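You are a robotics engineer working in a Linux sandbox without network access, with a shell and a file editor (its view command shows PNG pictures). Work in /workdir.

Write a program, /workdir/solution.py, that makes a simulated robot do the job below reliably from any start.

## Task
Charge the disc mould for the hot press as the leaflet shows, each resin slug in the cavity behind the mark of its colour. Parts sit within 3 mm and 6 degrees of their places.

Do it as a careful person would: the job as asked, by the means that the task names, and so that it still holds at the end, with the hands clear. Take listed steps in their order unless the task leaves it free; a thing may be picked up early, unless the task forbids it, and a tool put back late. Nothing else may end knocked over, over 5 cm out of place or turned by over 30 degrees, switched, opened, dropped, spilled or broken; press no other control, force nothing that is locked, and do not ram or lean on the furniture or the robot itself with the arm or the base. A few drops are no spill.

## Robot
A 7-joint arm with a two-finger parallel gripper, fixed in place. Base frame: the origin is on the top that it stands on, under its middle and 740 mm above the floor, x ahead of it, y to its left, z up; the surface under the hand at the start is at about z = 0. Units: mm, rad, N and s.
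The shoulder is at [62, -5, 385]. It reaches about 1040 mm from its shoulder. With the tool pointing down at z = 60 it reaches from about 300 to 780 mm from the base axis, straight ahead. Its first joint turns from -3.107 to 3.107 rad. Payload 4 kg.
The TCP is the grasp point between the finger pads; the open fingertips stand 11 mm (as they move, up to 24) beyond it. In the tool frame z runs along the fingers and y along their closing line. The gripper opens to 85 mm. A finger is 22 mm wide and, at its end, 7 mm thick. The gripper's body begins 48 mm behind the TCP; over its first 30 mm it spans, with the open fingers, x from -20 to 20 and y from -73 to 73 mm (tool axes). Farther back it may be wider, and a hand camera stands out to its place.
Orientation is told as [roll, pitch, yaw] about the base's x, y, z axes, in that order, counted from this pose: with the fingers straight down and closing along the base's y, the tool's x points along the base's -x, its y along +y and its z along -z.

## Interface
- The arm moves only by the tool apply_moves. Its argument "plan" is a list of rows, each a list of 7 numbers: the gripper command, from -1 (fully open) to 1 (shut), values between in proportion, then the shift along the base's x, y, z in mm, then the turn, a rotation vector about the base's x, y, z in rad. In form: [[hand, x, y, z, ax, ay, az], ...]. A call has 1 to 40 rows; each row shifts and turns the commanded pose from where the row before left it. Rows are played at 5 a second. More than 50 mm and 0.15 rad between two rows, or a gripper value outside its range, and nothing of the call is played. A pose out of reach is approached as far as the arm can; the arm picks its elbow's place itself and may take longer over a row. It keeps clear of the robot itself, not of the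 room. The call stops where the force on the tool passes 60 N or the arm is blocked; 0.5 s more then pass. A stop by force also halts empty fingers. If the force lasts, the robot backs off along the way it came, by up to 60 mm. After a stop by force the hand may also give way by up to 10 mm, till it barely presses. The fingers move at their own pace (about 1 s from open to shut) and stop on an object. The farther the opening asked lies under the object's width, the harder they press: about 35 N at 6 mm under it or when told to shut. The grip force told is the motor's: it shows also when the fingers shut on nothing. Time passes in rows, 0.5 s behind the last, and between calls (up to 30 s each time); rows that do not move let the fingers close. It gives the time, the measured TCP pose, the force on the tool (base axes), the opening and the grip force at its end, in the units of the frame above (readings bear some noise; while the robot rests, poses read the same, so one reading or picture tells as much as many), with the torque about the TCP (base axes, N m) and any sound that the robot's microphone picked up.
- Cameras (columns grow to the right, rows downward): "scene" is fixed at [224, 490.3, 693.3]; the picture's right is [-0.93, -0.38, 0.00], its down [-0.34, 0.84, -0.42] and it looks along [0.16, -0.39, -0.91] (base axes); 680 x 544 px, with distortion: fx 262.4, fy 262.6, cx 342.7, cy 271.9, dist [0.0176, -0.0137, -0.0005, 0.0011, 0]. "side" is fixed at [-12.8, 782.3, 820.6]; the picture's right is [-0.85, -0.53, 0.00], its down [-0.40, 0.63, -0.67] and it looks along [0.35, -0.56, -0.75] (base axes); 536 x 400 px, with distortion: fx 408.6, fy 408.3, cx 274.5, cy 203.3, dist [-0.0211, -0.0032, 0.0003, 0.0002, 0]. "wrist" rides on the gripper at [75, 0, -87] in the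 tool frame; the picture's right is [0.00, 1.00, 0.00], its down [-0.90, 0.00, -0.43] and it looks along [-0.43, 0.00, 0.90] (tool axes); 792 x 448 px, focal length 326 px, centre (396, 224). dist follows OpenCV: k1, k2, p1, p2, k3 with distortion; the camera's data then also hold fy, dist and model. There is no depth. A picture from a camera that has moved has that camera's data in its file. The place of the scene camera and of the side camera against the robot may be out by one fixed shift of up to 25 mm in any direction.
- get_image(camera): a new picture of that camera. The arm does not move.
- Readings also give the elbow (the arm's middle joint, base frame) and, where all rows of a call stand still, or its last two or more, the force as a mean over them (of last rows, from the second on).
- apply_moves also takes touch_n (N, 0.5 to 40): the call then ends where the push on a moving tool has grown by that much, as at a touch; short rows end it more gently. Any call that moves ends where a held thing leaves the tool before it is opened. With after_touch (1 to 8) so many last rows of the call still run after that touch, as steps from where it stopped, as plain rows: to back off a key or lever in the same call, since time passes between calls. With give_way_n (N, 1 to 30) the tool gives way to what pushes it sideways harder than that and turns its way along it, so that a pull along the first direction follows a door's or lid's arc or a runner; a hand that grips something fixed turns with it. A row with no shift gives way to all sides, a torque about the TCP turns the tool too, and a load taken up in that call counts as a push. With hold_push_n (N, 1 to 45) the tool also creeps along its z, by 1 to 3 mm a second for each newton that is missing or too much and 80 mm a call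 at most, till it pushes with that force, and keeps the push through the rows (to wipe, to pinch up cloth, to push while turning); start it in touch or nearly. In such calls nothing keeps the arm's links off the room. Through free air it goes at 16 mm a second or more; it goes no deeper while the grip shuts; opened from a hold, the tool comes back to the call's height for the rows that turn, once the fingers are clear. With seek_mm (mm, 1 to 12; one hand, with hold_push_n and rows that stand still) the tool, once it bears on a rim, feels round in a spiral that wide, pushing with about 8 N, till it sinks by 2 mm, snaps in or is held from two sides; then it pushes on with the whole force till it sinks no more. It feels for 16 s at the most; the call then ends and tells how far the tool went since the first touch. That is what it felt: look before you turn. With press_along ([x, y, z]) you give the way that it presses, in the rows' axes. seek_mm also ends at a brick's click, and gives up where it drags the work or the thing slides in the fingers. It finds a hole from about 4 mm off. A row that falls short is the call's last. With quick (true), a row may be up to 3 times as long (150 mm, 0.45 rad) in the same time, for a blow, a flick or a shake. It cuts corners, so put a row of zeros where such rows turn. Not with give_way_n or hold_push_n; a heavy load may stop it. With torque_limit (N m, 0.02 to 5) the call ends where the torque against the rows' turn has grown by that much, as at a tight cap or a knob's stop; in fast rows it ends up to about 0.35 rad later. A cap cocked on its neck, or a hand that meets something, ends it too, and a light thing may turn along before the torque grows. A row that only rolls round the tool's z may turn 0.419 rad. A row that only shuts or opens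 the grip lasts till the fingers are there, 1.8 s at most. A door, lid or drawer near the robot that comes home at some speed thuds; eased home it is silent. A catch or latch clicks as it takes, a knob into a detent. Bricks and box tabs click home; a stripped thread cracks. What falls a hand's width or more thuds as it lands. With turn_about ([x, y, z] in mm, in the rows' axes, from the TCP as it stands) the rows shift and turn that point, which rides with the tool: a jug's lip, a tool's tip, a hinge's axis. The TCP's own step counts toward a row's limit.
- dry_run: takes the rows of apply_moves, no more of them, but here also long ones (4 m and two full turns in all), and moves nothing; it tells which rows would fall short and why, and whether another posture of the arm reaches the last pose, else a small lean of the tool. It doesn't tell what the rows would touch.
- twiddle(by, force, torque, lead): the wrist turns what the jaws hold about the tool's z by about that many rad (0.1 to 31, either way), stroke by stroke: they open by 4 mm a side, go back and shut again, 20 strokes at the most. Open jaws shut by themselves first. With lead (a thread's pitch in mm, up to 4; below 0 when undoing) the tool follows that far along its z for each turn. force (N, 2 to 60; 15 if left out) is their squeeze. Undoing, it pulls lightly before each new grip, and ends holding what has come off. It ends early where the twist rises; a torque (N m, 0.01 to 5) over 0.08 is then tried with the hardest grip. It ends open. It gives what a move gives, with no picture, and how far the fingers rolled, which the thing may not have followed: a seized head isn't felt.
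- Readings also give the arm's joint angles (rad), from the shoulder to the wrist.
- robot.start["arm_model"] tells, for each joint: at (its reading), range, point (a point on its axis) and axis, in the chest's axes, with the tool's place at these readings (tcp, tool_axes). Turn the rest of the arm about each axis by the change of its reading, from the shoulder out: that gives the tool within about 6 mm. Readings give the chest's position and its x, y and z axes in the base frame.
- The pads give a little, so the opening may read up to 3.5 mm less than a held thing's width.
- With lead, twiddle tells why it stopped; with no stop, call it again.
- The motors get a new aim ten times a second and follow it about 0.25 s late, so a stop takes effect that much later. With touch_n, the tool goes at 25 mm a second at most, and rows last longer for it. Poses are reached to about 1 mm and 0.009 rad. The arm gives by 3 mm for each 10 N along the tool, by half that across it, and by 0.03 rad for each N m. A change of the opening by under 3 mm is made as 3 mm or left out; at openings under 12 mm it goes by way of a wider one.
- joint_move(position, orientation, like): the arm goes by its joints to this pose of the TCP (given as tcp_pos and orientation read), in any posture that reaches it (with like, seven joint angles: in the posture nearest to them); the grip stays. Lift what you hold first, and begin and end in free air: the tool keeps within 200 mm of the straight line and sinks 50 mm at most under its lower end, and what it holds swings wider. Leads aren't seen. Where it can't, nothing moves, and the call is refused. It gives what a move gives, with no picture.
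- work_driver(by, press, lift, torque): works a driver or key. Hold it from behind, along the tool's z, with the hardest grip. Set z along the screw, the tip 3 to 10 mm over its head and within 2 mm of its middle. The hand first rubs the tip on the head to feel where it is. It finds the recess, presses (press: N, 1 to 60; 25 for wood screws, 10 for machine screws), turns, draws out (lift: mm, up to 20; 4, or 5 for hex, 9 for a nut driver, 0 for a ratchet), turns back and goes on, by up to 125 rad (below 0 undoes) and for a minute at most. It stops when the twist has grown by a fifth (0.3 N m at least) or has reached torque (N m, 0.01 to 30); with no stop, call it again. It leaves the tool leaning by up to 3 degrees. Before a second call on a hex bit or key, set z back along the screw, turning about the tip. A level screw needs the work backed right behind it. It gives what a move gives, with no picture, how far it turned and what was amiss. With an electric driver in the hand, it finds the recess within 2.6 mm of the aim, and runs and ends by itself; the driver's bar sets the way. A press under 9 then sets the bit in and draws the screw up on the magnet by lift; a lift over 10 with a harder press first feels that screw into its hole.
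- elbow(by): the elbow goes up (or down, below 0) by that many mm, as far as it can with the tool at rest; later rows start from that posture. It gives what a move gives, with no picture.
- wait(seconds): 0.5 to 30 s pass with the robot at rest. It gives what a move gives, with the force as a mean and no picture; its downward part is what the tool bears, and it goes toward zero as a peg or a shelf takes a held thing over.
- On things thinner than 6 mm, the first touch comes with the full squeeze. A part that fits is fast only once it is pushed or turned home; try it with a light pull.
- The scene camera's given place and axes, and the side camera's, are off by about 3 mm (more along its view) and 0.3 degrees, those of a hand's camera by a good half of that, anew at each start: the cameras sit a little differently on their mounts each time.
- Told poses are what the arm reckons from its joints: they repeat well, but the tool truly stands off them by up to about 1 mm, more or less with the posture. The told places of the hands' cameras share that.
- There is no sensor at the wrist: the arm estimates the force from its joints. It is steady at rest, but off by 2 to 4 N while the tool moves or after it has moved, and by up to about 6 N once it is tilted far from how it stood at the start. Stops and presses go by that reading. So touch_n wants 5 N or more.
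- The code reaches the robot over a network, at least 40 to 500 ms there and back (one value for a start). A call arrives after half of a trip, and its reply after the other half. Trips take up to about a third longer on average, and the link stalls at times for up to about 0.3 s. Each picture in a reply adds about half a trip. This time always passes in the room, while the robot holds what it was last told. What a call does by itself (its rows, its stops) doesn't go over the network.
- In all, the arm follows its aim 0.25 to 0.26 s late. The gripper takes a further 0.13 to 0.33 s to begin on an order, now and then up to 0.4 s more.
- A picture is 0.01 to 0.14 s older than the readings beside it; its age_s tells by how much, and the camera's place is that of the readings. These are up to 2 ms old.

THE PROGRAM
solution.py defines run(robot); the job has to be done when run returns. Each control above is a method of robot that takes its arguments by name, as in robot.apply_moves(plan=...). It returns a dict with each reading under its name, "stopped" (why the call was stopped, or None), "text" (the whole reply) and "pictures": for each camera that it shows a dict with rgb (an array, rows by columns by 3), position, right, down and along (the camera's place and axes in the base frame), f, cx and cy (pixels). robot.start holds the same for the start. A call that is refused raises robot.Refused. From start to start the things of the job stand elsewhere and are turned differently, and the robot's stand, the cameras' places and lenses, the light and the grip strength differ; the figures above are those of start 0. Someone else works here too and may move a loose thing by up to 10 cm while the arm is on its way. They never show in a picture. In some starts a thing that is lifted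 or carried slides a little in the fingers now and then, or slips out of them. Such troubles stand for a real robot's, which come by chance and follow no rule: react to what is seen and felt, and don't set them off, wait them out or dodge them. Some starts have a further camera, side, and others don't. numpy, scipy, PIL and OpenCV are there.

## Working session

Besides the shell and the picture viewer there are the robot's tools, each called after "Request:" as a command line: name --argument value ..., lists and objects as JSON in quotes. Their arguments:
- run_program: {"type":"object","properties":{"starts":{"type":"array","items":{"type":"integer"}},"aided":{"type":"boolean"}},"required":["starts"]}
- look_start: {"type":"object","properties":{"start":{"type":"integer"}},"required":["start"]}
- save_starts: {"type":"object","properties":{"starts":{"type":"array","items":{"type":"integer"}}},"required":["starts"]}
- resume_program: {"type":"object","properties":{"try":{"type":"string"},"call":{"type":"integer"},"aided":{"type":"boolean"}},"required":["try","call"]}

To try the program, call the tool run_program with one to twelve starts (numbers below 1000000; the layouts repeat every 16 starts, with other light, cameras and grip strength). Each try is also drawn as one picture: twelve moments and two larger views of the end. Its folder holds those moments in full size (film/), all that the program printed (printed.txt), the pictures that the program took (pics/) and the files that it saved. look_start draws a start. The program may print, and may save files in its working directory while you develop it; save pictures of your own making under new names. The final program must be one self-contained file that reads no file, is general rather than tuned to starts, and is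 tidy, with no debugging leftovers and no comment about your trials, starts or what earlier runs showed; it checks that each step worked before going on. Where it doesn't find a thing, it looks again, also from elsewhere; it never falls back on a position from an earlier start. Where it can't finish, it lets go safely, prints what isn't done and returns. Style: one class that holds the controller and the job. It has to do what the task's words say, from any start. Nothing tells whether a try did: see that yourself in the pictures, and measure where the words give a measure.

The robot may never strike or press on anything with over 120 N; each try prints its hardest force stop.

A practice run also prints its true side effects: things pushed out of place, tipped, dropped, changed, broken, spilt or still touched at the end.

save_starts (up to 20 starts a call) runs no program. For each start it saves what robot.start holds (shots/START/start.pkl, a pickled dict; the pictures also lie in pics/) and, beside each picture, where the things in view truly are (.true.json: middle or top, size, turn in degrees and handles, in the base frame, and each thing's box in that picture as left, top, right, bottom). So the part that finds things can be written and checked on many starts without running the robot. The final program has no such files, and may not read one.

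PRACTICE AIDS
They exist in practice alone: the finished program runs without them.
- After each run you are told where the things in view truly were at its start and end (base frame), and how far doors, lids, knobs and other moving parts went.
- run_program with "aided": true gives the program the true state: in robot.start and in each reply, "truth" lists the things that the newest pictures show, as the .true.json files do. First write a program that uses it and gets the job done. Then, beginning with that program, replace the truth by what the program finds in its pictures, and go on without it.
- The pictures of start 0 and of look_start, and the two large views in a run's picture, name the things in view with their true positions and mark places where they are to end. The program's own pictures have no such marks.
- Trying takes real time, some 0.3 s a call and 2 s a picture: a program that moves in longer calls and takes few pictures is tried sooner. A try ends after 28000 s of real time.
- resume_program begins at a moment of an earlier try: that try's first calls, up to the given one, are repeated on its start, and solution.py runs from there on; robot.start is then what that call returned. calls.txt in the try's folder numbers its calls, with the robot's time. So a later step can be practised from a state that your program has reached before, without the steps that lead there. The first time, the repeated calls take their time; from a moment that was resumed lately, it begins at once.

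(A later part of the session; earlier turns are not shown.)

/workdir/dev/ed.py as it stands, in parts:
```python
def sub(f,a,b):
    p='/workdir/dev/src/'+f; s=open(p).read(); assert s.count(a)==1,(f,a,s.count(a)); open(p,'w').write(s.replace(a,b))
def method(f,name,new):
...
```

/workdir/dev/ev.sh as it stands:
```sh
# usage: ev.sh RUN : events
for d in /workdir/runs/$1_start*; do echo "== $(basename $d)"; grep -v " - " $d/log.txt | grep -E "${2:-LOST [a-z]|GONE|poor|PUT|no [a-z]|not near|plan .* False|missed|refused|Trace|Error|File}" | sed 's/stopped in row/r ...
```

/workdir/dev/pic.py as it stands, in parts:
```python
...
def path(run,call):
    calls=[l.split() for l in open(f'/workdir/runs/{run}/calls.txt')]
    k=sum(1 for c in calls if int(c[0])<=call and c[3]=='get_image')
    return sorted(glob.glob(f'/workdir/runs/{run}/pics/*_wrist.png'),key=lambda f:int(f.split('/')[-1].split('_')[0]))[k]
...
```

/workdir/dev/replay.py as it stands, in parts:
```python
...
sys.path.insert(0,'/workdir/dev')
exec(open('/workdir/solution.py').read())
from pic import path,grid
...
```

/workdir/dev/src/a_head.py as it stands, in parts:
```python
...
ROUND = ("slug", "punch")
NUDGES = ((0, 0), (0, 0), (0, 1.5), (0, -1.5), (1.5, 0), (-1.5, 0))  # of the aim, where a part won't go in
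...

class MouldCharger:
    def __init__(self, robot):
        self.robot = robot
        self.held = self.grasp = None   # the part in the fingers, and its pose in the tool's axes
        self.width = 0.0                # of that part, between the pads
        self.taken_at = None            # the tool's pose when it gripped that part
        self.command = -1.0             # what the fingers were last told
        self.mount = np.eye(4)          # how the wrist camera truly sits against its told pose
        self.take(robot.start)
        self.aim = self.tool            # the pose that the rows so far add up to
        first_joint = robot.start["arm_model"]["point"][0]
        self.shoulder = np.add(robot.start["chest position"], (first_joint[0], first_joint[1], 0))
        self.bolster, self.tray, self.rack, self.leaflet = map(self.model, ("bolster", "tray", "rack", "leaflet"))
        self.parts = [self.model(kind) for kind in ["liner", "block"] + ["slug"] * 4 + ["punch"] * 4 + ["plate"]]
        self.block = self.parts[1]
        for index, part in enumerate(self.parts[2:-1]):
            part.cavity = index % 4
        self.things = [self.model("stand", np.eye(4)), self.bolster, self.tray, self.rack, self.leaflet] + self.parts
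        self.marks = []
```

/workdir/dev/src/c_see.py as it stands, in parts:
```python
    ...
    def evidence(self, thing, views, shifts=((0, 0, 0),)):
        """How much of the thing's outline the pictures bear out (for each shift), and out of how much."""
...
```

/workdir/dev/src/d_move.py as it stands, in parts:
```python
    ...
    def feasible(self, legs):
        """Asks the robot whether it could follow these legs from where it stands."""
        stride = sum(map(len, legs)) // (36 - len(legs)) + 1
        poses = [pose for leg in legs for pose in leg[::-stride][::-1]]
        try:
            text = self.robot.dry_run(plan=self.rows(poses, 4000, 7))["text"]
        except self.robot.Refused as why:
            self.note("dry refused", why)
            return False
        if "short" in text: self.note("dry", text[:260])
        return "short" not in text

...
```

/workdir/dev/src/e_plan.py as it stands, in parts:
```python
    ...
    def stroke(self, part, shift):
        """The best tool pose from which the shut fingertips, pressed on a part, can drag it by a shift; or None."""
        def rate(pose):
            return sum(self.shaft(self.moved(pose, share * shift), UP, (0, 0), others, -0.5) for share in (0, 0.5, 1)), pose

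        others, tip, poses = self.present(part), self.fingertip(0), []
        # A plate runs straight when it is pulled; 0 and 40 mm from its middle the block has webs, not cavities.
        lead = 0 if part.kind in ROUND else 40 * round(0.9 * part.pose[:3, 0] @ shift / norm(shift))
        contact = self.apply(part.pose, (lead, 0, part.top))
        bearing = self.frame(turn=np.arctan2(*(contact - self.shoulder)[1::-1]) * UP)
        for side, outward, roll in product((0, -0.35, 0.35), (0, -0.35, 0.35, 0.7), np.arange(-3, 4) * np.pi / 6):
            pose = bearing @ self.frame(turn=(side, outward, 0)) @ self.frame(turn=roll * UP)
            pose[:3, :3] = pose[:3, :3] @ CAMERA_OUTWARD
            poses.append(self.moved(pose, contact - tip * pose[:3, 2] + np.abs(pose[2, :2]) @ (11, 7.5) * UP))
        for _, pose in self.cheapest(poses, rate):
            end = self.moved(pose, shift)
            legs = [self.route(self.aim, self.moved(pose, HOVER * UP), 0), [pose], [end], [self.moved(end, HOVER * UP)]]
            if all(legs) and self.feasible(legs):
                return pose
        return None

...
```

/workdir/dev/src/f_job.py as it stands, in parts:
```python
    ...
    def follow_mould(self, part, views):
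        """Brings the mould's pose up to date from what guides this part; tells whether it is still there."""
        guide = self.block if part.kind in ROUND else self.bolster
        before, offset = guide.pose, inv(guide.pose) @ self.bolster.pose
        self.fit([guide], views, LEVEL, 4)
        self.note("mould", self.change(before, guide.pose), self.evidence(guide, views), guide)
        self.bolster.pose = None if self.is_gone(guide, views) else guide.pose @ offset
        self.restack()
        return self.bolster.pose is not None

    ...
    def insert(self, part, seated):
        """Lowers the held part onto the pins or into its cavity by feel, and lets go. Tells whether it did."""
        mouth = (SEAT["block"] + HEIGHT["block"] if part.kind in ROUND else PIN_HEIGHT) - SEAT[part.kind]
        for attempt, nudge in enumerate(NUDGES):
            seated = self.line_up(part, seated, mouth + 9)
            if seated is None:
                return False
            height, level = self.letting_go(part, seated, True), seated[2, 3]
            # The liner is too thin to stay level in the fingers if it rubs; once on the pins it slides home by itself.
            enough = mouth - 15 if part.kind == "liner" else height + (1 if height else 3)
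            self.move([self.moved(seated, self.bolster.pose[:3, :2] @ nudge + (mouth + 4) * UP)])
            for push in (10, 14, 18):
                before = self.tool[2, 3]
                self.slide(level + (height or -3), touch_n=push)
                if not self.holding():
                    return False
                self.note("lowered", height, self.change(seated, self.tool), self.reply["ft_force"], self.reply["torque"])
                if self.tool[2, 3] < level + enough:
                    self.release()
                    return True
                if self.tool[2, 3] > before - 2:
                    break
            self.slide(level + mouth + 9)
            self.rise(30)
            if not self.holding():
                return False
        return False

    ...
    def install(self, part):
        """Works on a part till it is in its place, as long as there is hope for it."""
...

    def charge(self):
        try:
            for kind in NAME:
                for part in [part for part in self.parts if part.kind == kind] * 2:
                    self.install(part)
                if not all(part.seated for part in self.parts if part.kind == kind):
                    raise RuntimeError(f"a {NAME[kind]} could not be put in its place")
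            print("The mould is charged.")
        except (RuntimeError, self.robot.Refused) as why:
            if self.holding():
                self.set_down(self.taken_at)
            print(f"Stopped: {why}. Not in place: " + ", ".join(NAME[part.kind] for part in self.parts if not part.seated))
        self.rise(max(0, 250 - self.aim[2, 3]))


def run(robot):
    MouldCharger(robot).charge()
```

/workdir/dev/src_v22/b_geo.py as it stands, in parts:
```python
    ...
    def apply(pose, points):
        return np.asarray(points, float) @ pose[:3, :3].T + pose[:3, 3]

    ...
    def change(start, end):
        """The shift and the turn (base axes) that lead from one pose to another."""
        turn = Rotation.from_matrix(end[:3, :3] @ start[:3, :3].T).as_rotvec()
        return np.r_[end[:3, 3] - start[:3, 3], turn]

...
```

```bash
cd /workdir; rm -rf dev/src_v25; cp -r dev/src dev/src_v25; sh dev/ev.sh 025 "#[0-9]+ LOST|GONE|PUT|no [a-z]|not near|plan .* False|missed|refused|Trace|Error|File| mouth|drag|sound" 140 30; grep -n "self.note" dev/src/[a-f]*.py | cut -c1-170
```

```text
== 025_start112
 565.1 #360 plan punch False 1.47 T[15.3 0.000 10.0] tilt 90 [1.06 689.0 32.1 0.076 -0.12 0.56] [0.99 533.2 40.1 -0.000 0.000 -0.21]
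 607.8 #386 plan punch False 3.28 T[14.4 0.000 15.2] tilt 70 [0.97 609.5 39.5 0.041 0.24 -0.17] [1.41 287.7 38.1 -0.14 -0.88 -0.048]
== 025_start113
  89.9 #45 plan liner False 12.4 T[-94.1 0.000 14.7] tilt -24 [-1.29 295.3 36.3 0.20 0.37 -0.42] [-1.32 350.3 35.7 0.16 0.39 -0.38]
 147.7 #82 no route
 456.2 #304 LOST punch0@[330.1 446.4 75.3] y0.0 t0.0 0.000
 471.4 #319 plan punch False 4.91 T[-14.0 0.000 -18.8] tilt -130 [0.93 257.6 41.8 0.41 -0.77 0.49] [1.40 666.9 30.8 -0.12 0.69 0.17]
 512.2 #345 plan punch False 4.67 T[-11.7 0.000 19.9] tilt -50 [1.16 269.2 30.1 0.24 -0.56 0.40] [1.59 655.0 34.9 -0.42 0.76 0.51]
 695.6 #479 plan punch False 1.17 T[15.3 0.000 10.0] tilt 90 [1.10 662.8 32.7 0.070 -0.13 0.50] [1.34 502.5 32.1 -0.000 -0.000 0.23]
 734.2 #505 plan punch False 4.14 T[11.7 0.000 19.9] tilt 50 [1.40 668.4 31.0 -0.093 0.55 0.17] [1.18 285.6 42.9 -0.11 -0.87 -0.13]
   sound #543 1, 0.0], [-0.0001, 1.0, 0.0], [0.0, 0.0, 1.0]]
 789.7 #543 LOST punch3@[371.7 264.3 113.0] y8.9 t0.2 0.000
 827.2 #575 drag True [-31.0 16.2 0.000] [0.74 487.2 42.4 -0.000 0.000 0.52] [2.45 1.95 15.5 0.008 -0.008 0.002] [-1.30 -2.70 1.70]
 829.8 #576 missed [0.80 0.35 -9.80 0.001 -0.000 -0.002] [0.70 0.94 -0.16 1.75 0.29 0.47 0.21]
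 829.8 #576 dragged [-27.7 18.6 5.70 0.009 -0.008 0.000] [0.80 -2.60 0.000]
 862.9 #602 drag True [-31.7 -14.8 0.000] [0.75 478.8 42.8 -0.000 0.000 0.000] [-0.29 0.85 15.6 0.005 -0.002 0.002] [-1.50 -1.00 0.60]
 865.4 #603 missed [0.42 -0.61 -12.0 -0.008 0.002 -0.001] [0.74 0.90 -0.056 1.86 0.12 0.39 -0.13]
 865.4 #603 dragged [-31.6 -14.6 3.61 -0.003 0.000 0.001] [0.90 -0.80 -0.10]
 873.3 #611 plan punch False 5.07 T[15.1 0.000 12.7] tilt 80 [0.89 413.3 31.8 -0.23 -0.14 0.74] [1.37 557.5 31.9 -0.036 0.17 0.21]
 915.6 #637 plan punch False 5.68 T[11.7 0.000 19.9] tilt 50 [1.42 665.5 30.9 -0.11 0.54 0.19] [1.18 285.6 42.9 -0.11 -0.87 -0.13]
== 025_start114
== 025_start116
== 025_start117
 332.0 #234 no room
 332.0 #234 PUT BACK slug3@[409.0 89.9 114.8] y23.1 t3.3
   sound #366 , 0.0, 0.0], [0.0, 1.0, 0.0], [0.0, 0.0, 1.0]]
 498.5 #366 LOST punch2@[457.6 361.1 174.8] y0.0 t0.2 0.000
 506.6 #374 not near punch LOST
 524.5 #387 plan punch False 4.96 T[11.7 0.000 19.9] tilt 50 [0.64 576.8 37.6 0.39 0.44 -0.72] [0.93 268.2 42.9 0.10 -0.87 0.12]
 608.5 #451 plan punch False 1.11 T[15.3 0.000 10.0] tilt 90 [1.02 645.3 33.2 -0.033 -0.15 -0.22] [0.94 493.2 40.1 -0.000 0.000 -0.15]
 642.2 #477 plan punch False 4.90 T[11.7 0.000 19.9] tilt 50 [0.90 672.5 37.4 0.057 0.59 -0.096] [0.93 268.2 42.9 0.10 -0.87 0.12]
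== 025_start121
 286.4 #155 GONE slug1@[264.6 519.1 18.4] y93.2 t29.4 [[-5.72] 46]
== 025_start122
== 025_start125
dev/src/c_see.py:333:            self.note("-", kind, tilt, trial, total, count, colour)
dev/src/d_move.py:27:                self.note("stopped", self.reply["stopped"], self.reply["tcp_pos"], self.reply["ft_force"])
dev/src/d_move.py:32:        if not arrived: self.note("missed", miss, self.reply["joint angles"])
dev/src/d_move.py:136:            self.note("dry refused", why)
dev/src/d_move.py:138:        if "short" in text: self.note("dry", text[:260])
dev/src/d_move.py:151:            self.note("swing refused", why)
dev/src/d_move.py:154:        self.note("swing", joints, self.reply["joint angles"], self.reply["stopped"])
dev/src/d_move.py:161:            self.note("unwind", joints)
dev/src/d_move.py:167:        if path is None: self.note("no route")
dev/src/e_plan.py:126:                self.note("plan", part.kind, final, cost, grip, self.posture(pick), self.posture(place))
dev/src/f_job.py:37:        self.note("mould", self.change(before, guide.pose), self.evidence(guide, views), guide)
dev/src/f_job.py:55:                self.note("searched", part)
dev/src/f_job.py:58:            self.note("searched", [part for part in self.parts if part.kind in ROUND and not part.seated])
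dev/src/f_job.py:71:                self.note("GONE", part, self.evidence(part, views))
dev/src/f_job.py:95:            self.note("seated?", part, colour, rim, top, floor)
dev/src/f_job.py:103:        self.note("seated?", part, error, self.match(part, views), self.own_colour(part, views))
dev/src/f_job.py:142:            self.note("located", part)
dev/src/f_job.py:145:        self.note("not near", part)
dev/src/f_job.py:158:            self.note("LOST", part, self.reply["grip_width"])
dev/src/f_job.py:175:            self.note("approach", part, part.pose is not None and self.match(part, views))
dev/src/f_job.py:189:        self.note("gripped", self.reply["grip_width"], self.reply["grip_force"], self.change(pick, self.tool), self.reply["ft_force"])
dev/src/f_job.py:209:        self.note("in hand", part, (self.change(believed, part.pose).reshape(2, 3) @ axes).ravel(), self.match(part, [view]))
dev/src/f_job.py:270:                self.note("no room")
dev/src/f_job.py:274:            self.note("align", error, self.reply["ft_force"])
dev/src/f_job.py:305:                self.note("lowered", height, self.change(seated, self.tool), self.reply["ft_force"], self.reply["torque"])
dev/src/f_job.py:337:            self.note("mouth", self.change(pick, self.tool), self.reply["grip_width"], self.reply["ft_force"])
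dev/src/f_job.py:355:                self.note("drag", touched, shift, self.posture(pose), self.change(pose, self.tool), self.reply["ft_force"])
dev/src/f_job.py:358:                    self.note("dragged", self.change(pose, self.tool), self.reply["ft_force"])
dev/src/f_job.py:371:            self.note("set down", self.held, self.change(pose, self.tool))
dev/src/f_job.py:388:            self.note("PUT BACK", part)
dev/src/f_job.py:402:            if seen and not acted: self.note("no plan", part)
```

```bash
cd /workdir/dev; python - <<'E'
import sys; sys.path.insert(0,'/workdir/dev')
from ed import *
F='f_job.py'
sub('e_plan.py','''        contact = self.apply(part.pose, (lead, 0, part.top))
''','''        contact = self.apply(part.pose, (lead, 0, part.top))
        if part.kind in ROUND:
            contact = np.r_[part.pose[:2, 3], self.apply(part.pose, part.corners)[:, 2].max()]
''')
sub('e_plan.py',"lead = 0 if part.kind in ROUND else 40 * round(","lead = 40 * round(")
sub(F,'''        before, offset = guide.pose, inv(guide.pose) @ self.bolster.pose
''','''        offset = inv(guide.pose) @ self.bolster.pose
''')
sub(F,'self.change(before, guide.pose), self.evidence(guide, views), guide)','self.evidence(guide, views), guide)')
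sub(F,"for attempt, nudge in enumerate(NUDGES):","for nudge in NUDGES:")
sub('d_move.py','''Refused as why:
            self.note("dry refused", why)''','''Refused:
            self.note("dry refused")''')
sub('d_move.py','''Refused as why:
            self.note("swing refused", why)''','''Refused:
            self.note("swing refused")''')
sub(F,"except (RuntimeError, self.robot.Refused) as why:","except Exception as why:\n            self.note(__import__('traceback').format_exc())")
sub(F,"    def charge(self):\n","    def charge(self):\n        \"\"\"Puts the parts in, kind by kind in the leaflet's order, and leaves with the hand clear.\"\"\"\n")
sub(F,"                for part in [part for part in self.parts if part.kind == kind] * 2:\n                    self.install(part)\n                if not all(part.seated for part in self.parts if part.kind == kind):",
 "                parts = [part for part in self.parts if part.kind == kind]\n                for part in parts * 2:  # one that was given up gets a second chance when the others are in\n                    self.install(part)\n                if not all(part.seated for part in parts):")
E
cat > final.sh <<'E'
cd /workdir/dev/src; cat a_head.py b_geo.py c_see.py d_move.py e_plan.py f_job.py | grep -v 'self\.note(' | cat -s | python -c "
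import sys,re
s=sys.stdin.read()
s=s.replace('\n\nclass Mould','\n\n\nclass Mould').replace('\n\ndef run(','\n\n\ndef run(')
open('/workdir/solution.py','w').write(s.rstrip()+'\n')"
python -m py_compile /workdir/solution.py
E
sh final.sh; cd /workdir; wc solution.py; python -m pyflakes solution.py 2>&1 | head; awk 'length>125 {print FILENAME": "FNR": "length}' solution.py; python - <<'E'
import ast,re
s=open('/workdir/solution.py').read(); t=ast.parse(s)
cls=[n for n in t.body if isinstance(n,ast.ClassDef)][0]
for f in cls.body:
    if isinstance(f,ast.FunctionDef):
        if len(re.findall(r'\.'+f.name+r'\b',s))==0: print('unused method',f.name)
        st={n.id for n in ast.walk(f) if isinstance(n,ast.Name) and isinstance(n.ctx,ast.Store)}|{a.arg for a in f.args.args}
        ld={n.id for n in ast.walk(f) if isinstance(n,ast.Name) and isinstance(n.ctx,ast.Load)}
        if st-ld-{'_'}: print(f.name,st-ld-{'_'})
for n in t.body:
    if isinstance(n,ast.Assign):
        for x in ast.walk(n.targets[0]):
            if isinstance(x,ast.Name) and len(re.findall(r'\b'+x.id+r'\b',s))<2: print('unused const',x.id)
E
```

```text
 1434 10034 81273 solution.py
python3.13: No module named pyflakes
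solution.py: 899: 127
solution.py: 936: 127
solution.py: 1092: 126
solution.py: 1261: 126
solution.py: 1346: 131
unused method __init__
gap {'self'}
first_hit {'self'}
plate_kind {'red'}
```

```bash
cd /workdir; awk 'length>120 {print FNR": "$0}' solution.py; echo; grep -n -A1 "^    def " solution.py | grep -v '^--' | awk '/def /{d=$0; getline; if ($0 !~ /"""/) print d}'; echo; grep -n "# " solution.py | grep -v -- "-----" | cut -c1-170
```

```text
175:         skin = corners if walls else np.array(list(product(np.linspace(-101, 101, 26), range(-25, 26, 10), (-top, top))))
375:         weight = (merit[best] > 0) * peak ** 2 / (peak ** 2 + view.faint ** 2) / (1 + (2.5 * error / span[:, 0]) ** 2) ** 2
389:                 sights = [(i, view, self.visible_edges(thing, view)) for i, thing in enumerate(things) for view in views]
488:             edges = cv2.copyMakeBorder(self.top_view(views, masks, height, corner, shape), *[half] * 4, cv2.BORDER_CONSTANT)
580:             poses = [self.frame(base + height * UP, np.radians(heading) * UP) @ self.frame(turn=(0, np.radians(tilt), 0))
680:         pose = self.frame(turn=bearing * UP) @ self.frame((radius, 0, 0), (side, outward, 0)) @ self.frame(turn=roll * UP)
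693:         shoulder = np.arctan2(radius, rise) - np.arccos((UPPER_ARM ** 2 + span ** 2 - FOREARM ** 2) / (2 * UPPER_ARM * span))
728:             return self.joints(pose) is not None and (rising or self.clearance(pose, opening, things) > min(12, need) and (
794:         poses = sorted((pose for pose in poses if pose is not None), key=lambda pose: norm(pose[:3, 3] - self.aim[:3, 3]))
804:         poses = [self.frame(np.add(place, height * UP), np.radians(heading) * UP) @ self.frame(turn=(0, np.radians(tilt), 0))
899:         return 4 * abs(pose[2, 1]) + self.shaft(pose, self.retreat(pose), (width, width + 16), self.present(part), least), pose
936:                 places = picks and self.cheapest([end @ grip for end in ends], lambda pose: self.rate_place(part, pose, final))
984:             return sum(self.shaft(self.moved(pose, share * shift), UP, (0, 0), others, -0.5) for share in (0, 0.5, 1)), pose
1092:             if part.pose is None or part.seated or norm(part.pose[:3, 3] - place) > 140 or self.evidence(part, views)[1] < 25:
1261:         costs = [4 * abs(turn) + self.strain(pose) + self.rate_place(part, pose, True)[0] for turn, pose in zip(turns, poses)]
1346:             options += [(first + second + 4 * abs(tilt), pick, place) for (first, pick), (second, place) in product(picks, places)]
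1429:             print(f"Stopped: {why}. Not in place: " + ", ".join(NAME[part.kind] for part in self.parts if not part.seated))

59:    def __init__(self, robot):
81:    def frame(place=(0, 0, 0), turn=(0, 0, 0)):
88:    def apply(pose, points):
112:    def box(cls, xs, ys, zs):
116:    def drum(cls, radius, zs, x=0.0, y=0.0):
129:    def circle(radius, z, x=0.0, sunk=0.0):
135:    def rectangle(cls, length, width, z, x=0.0, y=0.0):
220:    def present(self, *but):
268:    def sample(image, pixels):
289:    def camera(self, view):
292:    def project(self, view, points):
353:    def match(self, thing, views):
506:    def plate_kind(colour):
552:    def looks_like(self, part, colour):
614:    def read_marks(self, views):
629:    def rows(self, poses, step, turn):
651:    def rise(self, height, **options):
654:    def open_to(self, opening):
663:    def look(self):
678:    def pose_at(self, posture):
719:    def clearance(self, pose, opening, things):
775:    def travel(self, end):
894:    def rate_pick(self, part, pose):
912:    def rate_place(self, part, pose, final):
1250:    def release(self):

18:TOOL_DOWN = np.diag([-1.0, 1.0, -1.0])  # the tool's axes at orientation (0, 0, 0)
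20:CAMERA_PLACE = (75, 0, -87)              # in the tool's axes
23:WRIST_RANGE = (258.0, 712.0)            # distances from the shoulder at which the elbow works well
24:HOVER = 85.0                            # height from which a part or its seat is approached
25:# Poses from which the wrist camera sees the whole top: TCP, heading, outward tilt.
30:PINS = (-89.0, 89.0)                    # along the bolster, from its middle
33:PIN_HEIGHT = 72.7                       # above the bolster
34:MARKS_ROW = -38.4                       # across the bolster, from the line of the pins
35:RACK_HEIGHT = 20.0                      # of the feet that the plates wait on
38:SEAT = {"liner": 0.0, "block": 2.0, "plate": 48.0, "slug": 2.0, "punch": 18.0}  # undersides, above the bolster
39:LIFT = {"liner": 85.0, "block": 85.0, "plate": 85.0, "slug": 48.0, "punch": 52.0}  # what can roll is carried low
42:NUDGES = ((0, 0), (0, 0), (0, 1.5), (0, -1.5), (1.5, 0), (-1.5, 0))  # of the aim, where a part won't go in
44:# How far a fit may shift (x, y, z) and turn (about x, y, z) a thing from where it was believed.
48:IN_HAND = (6, 0.5, 2, 0.01, 0.05, 0.01)  # this and the next in the tool's axes
51:# The ways a round part can rest: kind, tilt and step between headings to try (degrees), height of its
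52:# middle, freedom in a fit, and how much more evidence it takes to believe in it on even ground.
61:        self.held = self.grasp = None   # the part in the fingers, and its pose in the tool's axes
62:        self.width = 0.0                # of that part, between the pads
63:        self.taken_at = None            # the tool's pose when it gripped that part
64:        self.command = -1.0             # what the fingers were last told
65:        self.mount = np.eye(4)          # how the wrist camera truly sits against its told pose
67:        self.aim = self.tool            # the pose that the rows so far add up to
732:        margin = 28 if part and part.kind not in ROUND else 12  # a plate's ends sink far if it swings
987:        # A plate runs straight when it is pulled; 0 and 40 mm from its middle the block has webs, not cavities.
1125:            # An empty cavity shows the brass of the liner, which passes for yellow.
1315:            # The liner is too thin to stay level in the fingers if it rubs; once on the pins it slides home by itself.
1421:                for part in parts * 2:  # one that was given up gets a second chance when the others are in
```

```bash
cd /workdir && ls && ls dev dev/src && cat dev/final.sh && wc -l solution.py && sed -n 1,420p solution.py
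```

```text
__pycache__
data
dev
pics
runs
shots
solution.py
start0
dev:
base.py
build.sh
dims.py
dragplan.py
ed.py
ev.sh
final.sh
geo.py
ident.py
ident2.py
inhand.py
inhand2.py
lean.py
lg.sh
mosaic.py
offline.py
pic.py
plans.py
replay.py
rim.py
rim2.py
show.py
src
src_v12
src_v14
src_v21
src_v22
src_v25
w.sh

dev/src:
a_head.py
b_geo.py
c_see.py
d_move.py
e_plan.py
f_job.py
z_debug.py
cd /workdir/dev/src; cat a_head.py b_geo.py c_see.py d_move.py e_plan.py f_job.py | grep -v 'self\.note(' | cat -s | python -c "
import sys,re
s=sys.stdin.read()
s=s.replace('\n\nclass Mould','\n\n\nclass Mould').replace('\n\ndef run(','\n\n\ndef run(')
open('/workdir/solution.py','w').write(s.rstrip()+'\n')"
python -m py_compile /workdir/solution.py
1434 solution.py
"""Charge the disc mould: liner, cavity block, four slugs, four punches, pressure plate.

Everything is found by fitting edge models of the parts to pictures of the wrist camera.
Grips and routes are chosen by checking a model of the hand against the things found.
Lengths are in mm, angles in rad, poses are 4 x 4 matrices in the robot's base frame.
"""
import heapq
from functools import lru_cache
from itertools import count as counter, product
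from types import SimpleNamespace as Item

import cv2
import numpy as np
from numpy.linalg import inv, norm
from scipy.spatial.transform import Rotation

UP = np.array([0.0, 0.0, 1.0])
TOOL_DOWN = np.diag([-1.0, 1.0, -1.0])  # the tool's axes at orientation (0, 0, 0)

CAMERA_PLACE = (75, 0, -87)              # in the tool's axes
CAMERA_OUTWARD = np.diag([1.0, -1.0, -1.0])
UPPER_ARM, FOREARM, HAND_LENGTH = 421.0, 314.0, 309.5
WRIST_RANGE = (258.0, 712.0)            # distances from the shoulder at which the elbow works well
HOVER = 85.0                            # height from which a part or its seat is approached
# Poses from which the wrist camera sees the whole top: TCP, heading, outward tilt.
SURVEY = (((400, 150, 340), 180, 0), ((400, -150, 310), 180, 0), ((330, -130, 310), -90, 0),
          ((330, 150, 310), -90, 0), ((330, 400, 310), -90, 0), ((330, 580, 290), -90, 17),
          ((420, 500, 310), 180, 0), ((300, 420, 310), 90, 0))

PINS = (-89.0, 89.0)                    # along the bolster, from its middle
CAVITIES = (-60.0, -20.0, 20.0, 60.0)
BOLSTER_HEIGHT = 19.0
PIN_HEIGHT = 72.7                       # above the bolster
MARKS_ROW = -38.4                       # across the bolster, from the line of the pins
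RACK_HEIGHT = 20.0                      # of the feet that the plates wait on
HEIGHT = {"liner": 2.0, "block": 26.0, "plate": 10.0, "slug": 16.0, "punch": 30.0}
WIDTH = {"liner": 50.0, "block": 50.0, "plate": 50.0, "slug": 29.0, "punch": 34.0}
SEAT = {"liner": 0.0, "block": 2.0, "plate": 48.0, "slug": 2.0, "punch": 18.0}  # undersides, above the bolster
LIFT = {"liner": 85.0, "block": 85.0, "plate": 85.0, "slug": 48.0, "punch": 52.0}  # what can roll is carried low
NAME = {"liner": "brass liner", "block": "cavity block", "slug": "slug", "punch": "punch", "plate": "pressure plate"}
ROUND = ("slug", "punch")
NUDGES = ((0, 0), (0, 0), (0, 1.5), (0, -1.5), (1.5, 0), (-1.5, 0))  # of the aim, where a part won't go in

# How far a fit may shift (x, y, z) and turn (about x, y, z) a thing from where it was believed.
LEVEL = (8, 8, 0.01, 1e-4, 1e-4, 0.1)
RESTING = (8, 8, 0.5, 0.02, 0.02, 0.1)
ANYHOW = (8, 8, 6, 0.4, 0.4, 0.4)
IN_HAND = (6, 0.5, 2, 0.01, 0.05, 0.01)  # this and the next in the tool's axes
IN_HAND_ROUND = (0.3, 0.5, 0.01, 1e-4, 1e-4, 1e-4)

# The ways a round part can rest: kind, tilt and step between headings to try (degrees), height of its
# middle, freedom in a fit, and how much more evidence it takes to believe in it on even ground.
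ATTITUDES = (("slug", 0, 360, 8, LEVEL, 0), ("slug", 20, 45, 10, ANYHOW, 30), ("slug", 90, 15, 14.5, RESTING, 3),
             ("punch", 0, 360, 15, LEVEL, 0), ("punch", 15, 45, 16, ANYHOW, 30), ("punch", 83, 15, 16, RESTING, 3),
             ("punch", 180, 360, 15, LEVEL, 8))


class MouldCharger:
    def __init__(self, robot):
        self.robot = robot
        self.held = self.grasp = None   # the part in the fingers, and its pose in the tool's axes
        self.width = 0.0                # of that part, between the pads
        self.taken_at = None            # the tool's pose when it gripped that part
        self.command = -1.0             # what the fingers were last told
        self.mount = np.eye(4)          # how the wrist camera truly sits against its told pose
        self.take(robot.start)
        self.aim = self.tool            # the pose that the rows so far add up to
        first_joint = robot.start["arm_model"]["point"][0]
        self.shoulder = np.add(robot.start["chest position"], (first_joint[0], first_joint[1], 0))
        self.bolster, self.tray, self.rack, self.leaflet = map(self.model, ("bolster", "tray", "rack", "leaflet"))
        self.parts = [self.model(kind) for kind in ["liner", "block"] + ["slug"] * 4 + ["punch"] * 4 + ["plate"]]
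        self.block = self.parts[1]
        for index, part in enumerate(self.parts[2:-1]):
            part.cavity = index % 4
        self.things = [self.model("stand", np.eye(4)), self.bolster, self.tray, self.rack, self.leaflet] + self.parts
        self.marks = []

    # ------------------------------------------------------------------ geometry

    @staticmethod
    def frame(place=(0, 0, 0), turn=(0, 0, 0)):
        pose = np.eye(4)
        pose[:3, :3] = cv2.Rodrigues(np.array(turn, float))[0]
        pose[:3, 3] = place
        return pose

    @staticmethod
    def apply(pose, points):
        return np.asarray(points, float) @ pose[:3, :3].T + pose[:3, 3]

    @staticmethod
    def change(start, end):
        """The shift and the turn (base axes) that lead from one pose to another."""
        turn = Rotation.from_matrix(end[:3, :3] @ start[:3, :3].T).as_rotvec()
        return np.r_[end[:3, 3] - start[:3, 3], turn]

    @classmethod
    def moved(cls, pose, shift, turn=(0, 0, 0)):
        """The pose shifted, and turned about its own origin, in base axes."""
        result = cls.frame(turn=turn) @ pose
        result[:3, 3] = pose[:3, 3] + shift
        return result

    @staticmethod
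    def solid(corners, normals):
        """A convex body, kept as the slabs that enclose its corners."""
        corners, normals = np.array(corners, float), np.array(normals, float)
        span = corners @ normals.T
        return Item(corners=corners, normals=normals, low=span.min(0), high=span.max(0))

    @classmethod
    def box(cls, xs, ys, zs):
        return cls.solid(list(product(xs, ys, zs)), np.eye(3))

    @classmethod
    def drum(cls, radius, zs, x=0.0, y=0.0):
        around = [np.array([np.cos(a), np.sin(a), 0]) for a in np.arange(16) * np.pi / 8]
        return cls.solid([radius * way + (x, y, z) for way in around for z in zs], around[:8] + [UP])

    @staticmethod
    def line(start, end, spacing=5.0):
        """Edge samples: place, direction, and how far the edge is sunk below the surface."""
        start, end = np.array(start, float), np.array(end, float)
        count = max(2, int(norm(end - start) / spacing))
        way = (end - start) / norm(end - start)
        return [[*(start + (end - start) * (i + 0.5) / count), *way, 0] for i in range(count)]

    @staticmethod
    def circle(radius, z, x=0.0, sunk=0.0):
        count = max(10, int(2.2 * radius))
        return [[x + radius * np.cos(a), radius * np.sin(a), z - sunk, -np.sin(a), np.cos(a), 0, sunk]
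                for a in np.arange(count) * 2 * np.pi / count]

    @classmethod
    def rectangle(cls, length, width, z, x=0.0, y=0.0):
        corners = [(x + i * length / 2, y + j * width / 2, z) for i, j in ((1, 1), (-1, 1), (-1, -1), (1, -1))]
        return [sample for i in range(4) for sample in cls.line(corners[i - 1], corners[i])]

    @classmethod
    def model(cls, kind, pose=None):
        """A thing with its bodies and its visible edges. Parts have their origin in their middle,
        boards on their top face; x runs along whatever is long, z along whatever is round."""
        top = HEIGHT.get(kind, 0.0) / 2
        walls, rim, edges = [], [], []
        if kind == "bolster":
            solids = [cls.box((-110, 110), (-50, 50), (-BOLSTER_HEIGHT, 0))]
            solids += [cls.drum(5, (0, PIN_HEIGHT), x) for x in PINS]
            rim, edges = cls.rectangle(220, 100, 0), cls.rectangle(171.3, 18.8, 0, y=MARKS_ROW)
            edges += [sample for x in PINS for sample in cls.circle(3.05, PIN_HEIGHT, x)]
        elif kind == "tray":
            solids, rim = [cls.box((-130, 130), (-70, 70), (-8, 0))], cls.rectangle(260, 140, 0)
        elif kind == "rack":
            solids, rim = [cls.box((-115, 115), (-117.5, 117.5), (-8, 0))], cls.rectangle(230, 235, 0)
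            solids += [cls.box((x - 5, x + 5), (y - 22, y + 22), (0, RACK_HEIGHT - 8))
                       for x in (-80, 80) for y in (-87, 0, 87)]
        elif kind == "leaflet":
            corners = [(x, y, z) for x in (-210, 210) for y, z in ((-100, 0), (-100, 4), (49, 266), (97, 0))]
            solids = [cls.solid(corners, [(1, 0, 0), (0, 1, 0), UP, (0, -0.869, 0.494)])]
            rows = ((-96.5, 10), (-31, 125), (34, 238))
            edges = [sample for row in rows for sample in cls.line((-200, *row), (200, *row), 12)]
            edges += [sample for x in range(-200, 201, 100) for sample in cls.line((x, *rows[0]), (x, *rows[2]), 12)]
        elif kind == "stand":
            solids = [cls.box((-85, 118), (-134, 215), (61, 100)), cls.drum(105, (0, 66)),
                      cls.drum(50, (100, 440), 60), cls.drum(45, (100, 900), -60, 170)]
        elif kind in ROUND:
            walls = [(14.4, -top, top)] if kind == "slug" else [(14.5, -top, 5), (16.8, 5, top)]
            solids = [cls.drum(radius, (low, high)) for radius, low, high in walls]
            edges = cls.circle(14.3, 0.3 - top) + cls.circle(walls[-1][0] - 0.2, top - 0.3)
        else:
            solids, rim = [cls.box((-101, 101), (-25, 25), (-top, top))], cls.rectangle(202, 50, top)
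            edges += [sample for x in PINS for sample in cls.circle(5.4, top, x, 0.5)]
            if kind == "block":
                edges += [sample for x in CAVITIES for sample in cls.circle(15.1, top, x, 1.0)]
        corners = np.vstack([body.corners for body in solids])
        skin = corners if walls else np.array(list(product(np.linspace(-101, 101, 26), range(-25, 26, 10), (-top, top))))
        return Item(kind=kind, pose=pose, solids=solids, corners=corners, size=norm(corners, axis=1).max(), skin=skin,
                    walls=walls, rim=np.reshape(rim, (-1, 7)), edges=np.reshape(edges, (-1, 7)), top=top,
                    sway=RESTING, cavity=None, tries=[], fell_at=None, seated=False)

    @staticmethod
    def fingertip(opening):
        """How far the fingertips stand beyond the TCP; the fingers swing on links."""
        return np.sqrt(57.5 ** 2 - (opening / 2 - 5.5) ** 2) - 33

    @classmethod
    @lru_cache(maxsize=None)
    def hand(cls, opening):
        """Points on the hand's pieces in the tool's axes; the pieces that the camera sees come first."""
        def piece(xs, quad, spacing, radius=np.inf):
            a, b, c, d = np.array(quad, float)
            counts = [int(length / spacing) + 2 for length in (xs[1] - xs[0], norm(b - a), norm(d - a))]
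            grid = np.array(list(product(*(np.linspace(0, 1, count) for count in counts))))
            s, t, u = grid[((grid == 0) | (grid == 1)).any(1)].T[:, :, None]
            points = np.c_[xs[0] + s * (xs[1] - xs[0]), (a + t * (b - a)) * (1 - u) + (d + t * (c - d)) * u]
            points[:, :2] /= np.maximum(1, norm(points[:, :2], axis=1, keepdims=True) / radius)
            return points

        def slab(xs, half, near, far, spacing, radius=np.inf):
            return piece(xs, [(-half, near), (half, near), (half, far), (-half, far)], spacing, radius)

        y, z = opening / 2, cls.fingertip(opening)
        finger = [piece((-11, 11), [(y, z), (y + 7.5, z), (y + 8, z - 38), (y, z - 38)], 5),
                  piece((-13.5, 13.5), [(y + 8, z - 18), (y + 33, z - 49), (y + 26, z - 58), (y + 2, z - 48)], 7),
                  piece((-13.5, 13.5), [(y + 33, z - 49), (70, -78), (54, -86), (y + 19, z - 54)], 9),
                  piece((-19.5, 19.5), [(y + 1, z - 41), (y + 14, z - 46), (20, -80), (6, -75)], 7)]
        return finger + [points * (1, -1, 1) for points in finger] + [
            slab((-20, 20), 37.5, -48, -78, 7), slab((-42, 42), 42, -78, -150, 9, 42),
            slab((60, 100), 18, -84, -120, 8), slab((40, 82), 47, -145, -185, 12),
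            slab((-62, -40), 20, -95, -140, 10), slab((-48, 48), 48, -150, -360, 20, 48)]

    @classmethod
    @lru_cache(maxsize=None)
    def pad_edges(cls):
        """The edges of the fully open finger pads that the wrist camera sees, in the tool's axes."""
        ends = [((9.3, 44.3, 9.3), (9.3, 48.3, 9.3)), ((-6, 42.6, 10.8), (6, 42.6, 10.8)),
                ((-10.7, 42.6, 5), (-10.7, 42.6, -21)), ((11, 49.4, 7), (11, 49.4, -1)),
                ((11, 44.15, 5), (11, 44.15, -24)), ((11, 45, -27.1), (11, 49, -27.1))]
        return np.vstack([cls.line(*np.multiply(pair, (1, side, 1)), 1.5) for pair in ends for side in (-1, 1)])

    def present(self, *but):
        return [thing for thing in self.things
                if thing.pose is not None and not any(thing is other for other in but)]

    def gap(self, points, things, enough=30.0):
        """The least distance from the points to the things, as far as it is under `enough`."""
        least = enough
        for thing in things:
            local = (points - thing.pose[:3, 3]) @ thing.pose[:3, :3]
            local = local[((local > thing.corners.min(0) - least) & (local < thing.corners.max(0) + least)).all(1)]
            for body in thing.solids if len(local) else ():
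                along = local @ body.normals.T
                least = min(least, np.maximum(along - body.high, body.low - along).max(1).min())
        return least

    def first_hit(self, starts, ends, things, inset=0.0):
        """For each stretch from a start to an end, the fraction at which it meets a thing (1: nowhere)."""
        ends = np.asarray(ends, float)
        starts = np.broadcast_to(starts, ends.shape)
        ways, first = ends - starts, np.ones(len(ends))
        for thing in things:
            offsets = starts - thing.pose[:3, 3]
            nearest = np.clip(-(offsets * ways).sum(1) / (ways * ways).sum(1), 0, 1)
            near = np.flatnonzero(norm(offsets + nearest[:, None] * ways, axis=1) < thing.size)
            for body in thing.solids if len(near) else ():
                normals = thing.pose[:3, :3] @ body.normals.T
                at, rate = offsets[near] @ normals, ways[near] @ normals + 1e-9
                low, high = (body.low + inset - at) / rate, (body.high - inset - at) / rate
                enter, leave = np.minimum(low, high).max(1), np.maximum(low, high).min(1)
                first[near] = np.minimum(first[near], np.where((enter < leave) & (leave > 0), enter, 1))
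        return first

    def ground(self, places, *but):
        """The height of whatever would bear a thing set down at these places."""
        below = np.atleast_2d(places)[:, :3] * (1, 1, 0)
        return 300 * (1 - self.first_hit(below + 300 * UP, below, self.present(*but)))

    # ------------------------------------------------------------------ seeing

    @staticmethod
    def edge_field(image, faint):
        """Edge directions as doubled angles, of length near 1 for edges well above `faint`."""
        across, down = (cv2.Sobel(image, cv2.CV_32F, dx, 1 - dx, scale=1 / 8) for dx in (1, 0))
        xx, yy, xy = (cv2.transform(a * b, np.full((1, 3), 1 / 3))
                      for a, b in ((across, across), (down, down), (across, down)))
        return np.dstack([xx - yy, 2 * xy]) / (xx + yy + np.float32(faint ** 2))[..., None]

    @staticmethod
    def sample(image, pixels):
        pixels = np.asarray(pixels, np.float32)
        return cv2.remap(image, pixels[..., 0], pixels[..., 1], cv2.INTER_LINEAR)

    def make_view(self, picture, opening):
        """A picture made ready for measuring: the table scaled to white, and the hand masked out."""
        image = cv2.GaussianBlur(picture["rgb"].astype(np.float32), (0, 0), 0.8)
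        pixels = image[::4, ::4].reshape(-1, 3)
        bright = pixels[np.argsort(pixels.sum(1))[int(0.7 * len(pixels)):int(0.92 * len(pixels))]]
        image /= np.median(bright, axis=0)
        faint = max(0.008, 3.5 * np.median(np.abs(np.diff(image[::3, :, 1], axis=1))))
        told = np.eye(4)
        told[:3] = np.array([picture[key] for key in ("right", "down", "along", "position")], float).T
        view = Item(image=image, faint=faint, field=self.edge_field(image, faint), told=told, tool=self.tool,
                    f=picture["f"], centre=np.array([picture["cx"], picture["cy"]], float),
                    clear=np.zeros(image.shape[:2], np.uint8))
        view.clear[3:-3, 3:-3] = 1
        for points in self.hand(round(opening))[:9]:
            self.blank(view, view.clear, self.apply(self.tool, points), 4)
        return view

    def camera(self, view):
        return view.told @ self.mount

    def project(self, view, points):
        local = self.apply(inv(self.camera(view)), points)
        return view.f * local[..., :2] / np.maximum(local[..., 2:], 1) + view.centre

    def blank(self, view, mask, points, rim):
        """Clears the mask where the convex body of these points shows."""
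        points = points[self.apply(inv(self.camera(view)), points)[:, 2] > 15]
        if len(points) > 2:
            hull = cv2.convexHull(np.rint(self.project(view, points)).astype(np.int32))
            cv2.fillConvexPoly(mask, hull, 0)
            cv2.polylines(mask, [hull], True, 0, 2 * rim)

    def shows(self, view, points, things=None):
        """Which of these points are in the picture and not hidden."""
        seen = self.sample(view.clear, self.project(view, points)[None])[0] > 0
        things = self.present() if things is None else things
        seen[seen] = self.first_hit(self.camera(view)[:3, 3], points[seen], things, 0.6) >= 1
        return seen

    def visible_edges(self, thing, view):
        """The thing's edge samples that this view shows, with the outlines of its walls.
        Of a flat side that shows as a narrow strip, only the lower edge can be trusted."""
        eye = self.apply(inv(thing.pose), self.camera(view)[:3, 3])
        rim, drop = thing.rim, (thing.solids[0].high - thing.solids[0].low)[-1]
        sight = eye - rim[:, :3]
        strip = drop * (sight * np.cross(rim[:, 3:6], UP)).sum(1) / norm(sight, axis=1)
        edges = [thing.edges, rim[(strip < 0) | (strip > 4)], rim[strip > 0] - drop * np.eye(7)[2]]
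        edges += [self.circle(radius, low) for radius, low, _ in thing.walls[1:] if eye[2] < low]
        for (radius, low, high), side in product(thing.walls, (-1, 1)):
            if norm(eye[:2]) > radius + 0.25 * abs(eye[2]):
                angle = np.arctan2(eye[1], eye[0]) + side * np.arccos(radius / norm(eye[:2]))
                x, y = radius * np.cos(angle), radius * np.sin(angle)
                edges.append(self.line((x, y, low), (x, y, high), 3))
        edges = np.vstack(edges)
        probes = self.apply(thing.pose, edges[:, :3] + edges[:, 6:] * UP)
        return edges[self.shows(view, probes, self.present(thing) + [thing])]

    def trace(self, pose, edges, view):
        """Edge samples in the room, their pixels, and the edges' normals in the picture."""
        points = self.apply(pose, edges[:, :3])
        pixels = self.project(view, points)
        way = self.project(view, points + 0.1 * edges[:, 3:6] @ pose[:3, :3].T) - pixels
        return points, pixels, way[:, ::-1] * (1, -1) / (norm(way, axis=1, keepdims=True) + 1e-12)

    def agreement(self, pose, edges, view, shifts):
        """For each shift, how many of the edge samples fall on a like edge of the picture."""
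        points, _, normals = self.trace(pose, edges, view)
        field = self.sample(view.field, self.project(view, points + np.array(shifts)[:, None]))
        across, down = normals.T
        return field[..., 0] @ (across ** 2 - down ** 2) + field[..., 1] @ (2 * across * down)

    def evidence(self, thing, views, shifts=((0, 0, 0),)):
        """How much of the thing's outline the pictures bear out (for each shift), and out of how much."""
        total, count = np.zeros(len(shifts)), 0
        for view in views:
            edges = self.visible_edges(thing, view)
            if len(edges):
                total += self.agreement(thing.pose, edges, view, shifts)
                count += len(edges)
        return total, count

    def match(self, thing, views):
        total, count = self.evidence(thing, views)
        return total[0] / max(count, 15)

    def misfit(self, pose, edges, view, reach):
        """Pixel distances from the model's edges to the picture's, their weights, and their
        derivatives by a shift and turn of the thing and of the camera on its mount."""
        camera = self.camera(view)
        points, pixels, normals = self.trace(pose, edges, view)
        local = self.apply(inv(camera), points)
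        scale = view.f / local[:, 2:]
        span = np.maximum(reach * scale, 1.5)
        steps = np.arange(-np.ceil(span.max()) - 1, np.ceil(span.max()) + 1.1, 0.5)
        probes = pixels[:, None] + steps[:, None] * normals[:, None]
        along = (normals[:, ::-1] * (1, -1))[:, None]
        profile = sum(self.sample(view.image, probes + offset * along) for offset in (-1, 0, 1)) / 3
        slope = norm(profile[:, 2:] - profile[:, :-2], axis=2) / np.sqrt(3)
        before, peak, after = slope[:, :-2], slope[:, 1:-1], slope[:, 2:]
        merit = (peak >= before) * (peak > after) * np.sqrt(peak) * np.exp(-(steps[2:-2] / span) ** 2)
        best = np.arange(len(edges)), merit.argmax(1)
        before, peak, after = before[best], peak[best], after[best]
        error = steps[2:-2][best[1]] + np.clip(0.25 * (after - before) / (2 * peak - before - after + 1e-9), -1, 1)
        weight = (merit[best] > 0) * peak ** 2 / (peak ** 2 + view.faint ** 2) / (1 + (2.5 * error / span[:, 0]) ** 2) ** 2
        by_local = scale * np.c_[normals, -(normals * local[:, :2]).sum(1) / local[:, 2]]
        by_shift = by_local @ camera[:3, :3].T
        return (error, weight, np.c_[by_shift, np.cross(points - pose[:3, 3], by_shift)],
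                -np.c_[by_local, np.cross(local, by_local)])

    def fit(self, things, views, sway, reach=5.0, axes=np.eye(3), calibrate=False):
        """Moves the things, and if asked the camera on its mount, till the edges fit the pictures."""
        believed = [thing.pose for thing in things]
        axes = np.kron(np.eye(2), axes)
        stiffness = axes @ np.diag(np.array(sway, float) ** -2) @ axes.T
        mount_stiffness = np.diag(np.repeat([2.0, 0.004], 3) ** -2) * (1 if calibrate else 1e12)
        for step, width in enumerate(np.geomspace(reach, 1.0, 8)):
            if step % 3 == 0:
                sights = [(i, view, self.visible_edges(thing, view)) for i, thing in enumerate(things) for view in views]
            normal = np.kron(np.eye(len(things) + 1), stiffness)
            normal[-6:, -6:] = mount_stiffness
            pull = np.concatenate([stiffness @ self.change(thing.pose, pose) for thing, pose in zip(things, believed)]
                                  + [calibrate * mount_stiffness @ self.change(self.mount, np.eye(4))])
            for view in views if calibrate else ():
                error, weight, _, by_mount = self.misfit(view.tool, self.pad_edges(), view, width)
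                normal[-6:, -6:] += by_mount.T * weight @ by_mount / len(views)
                pull[-6:] += by_mount.T @ (weight * error) / len(views)
            for i, view, edges in sights:
                if len(edges):
                    error, weight, by_thing, by_mount = self.misfit(things[i].pose, edges, view, width)
                    slopes, index = np.c_[by_thing, by_mount], np.r_[6 * i:6 * i + 6, -6:0]
                    normal[np.ix_(index, index)] += slopes.T * weight @ slopes
                    pull[index] += slopes.T @ (weight * error)
            updates = np.linalg.solve(normal, pull).reshape(-1, 2, 3)
            for thing, update in zip(things, updates):
                thing.pose = self.moved(thing.pose, *update)
            self.mount = self.mount @ self.frame(*updates[-1])

    def sharpness(self, thing, view):
        """How many of the thing's edge samples lie right on an edge of the picture, less a share of all."""
        edges = self.visible_edges(thing, view)
        return np.sum(self.misfit(thing.pose, edges, view, 1.0)[1] - 0.25) if len(edges) else 0.0

    def best_fit(self, thing, guesses, likely, views, *freedom):
        """Fits the thing from each guess and keeps the sharpest fit; the first guesses are the likely ones."""
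        rated = []
        for rank, thing.pose in enumerate(guesses):
            self.fit([thing], views, *freedom)
            score = sum(self.sharpness(thing, view) for view in views)
            rated.append((1.2 * score + 3 - rank if rank < likely else score, thing.pose))
```

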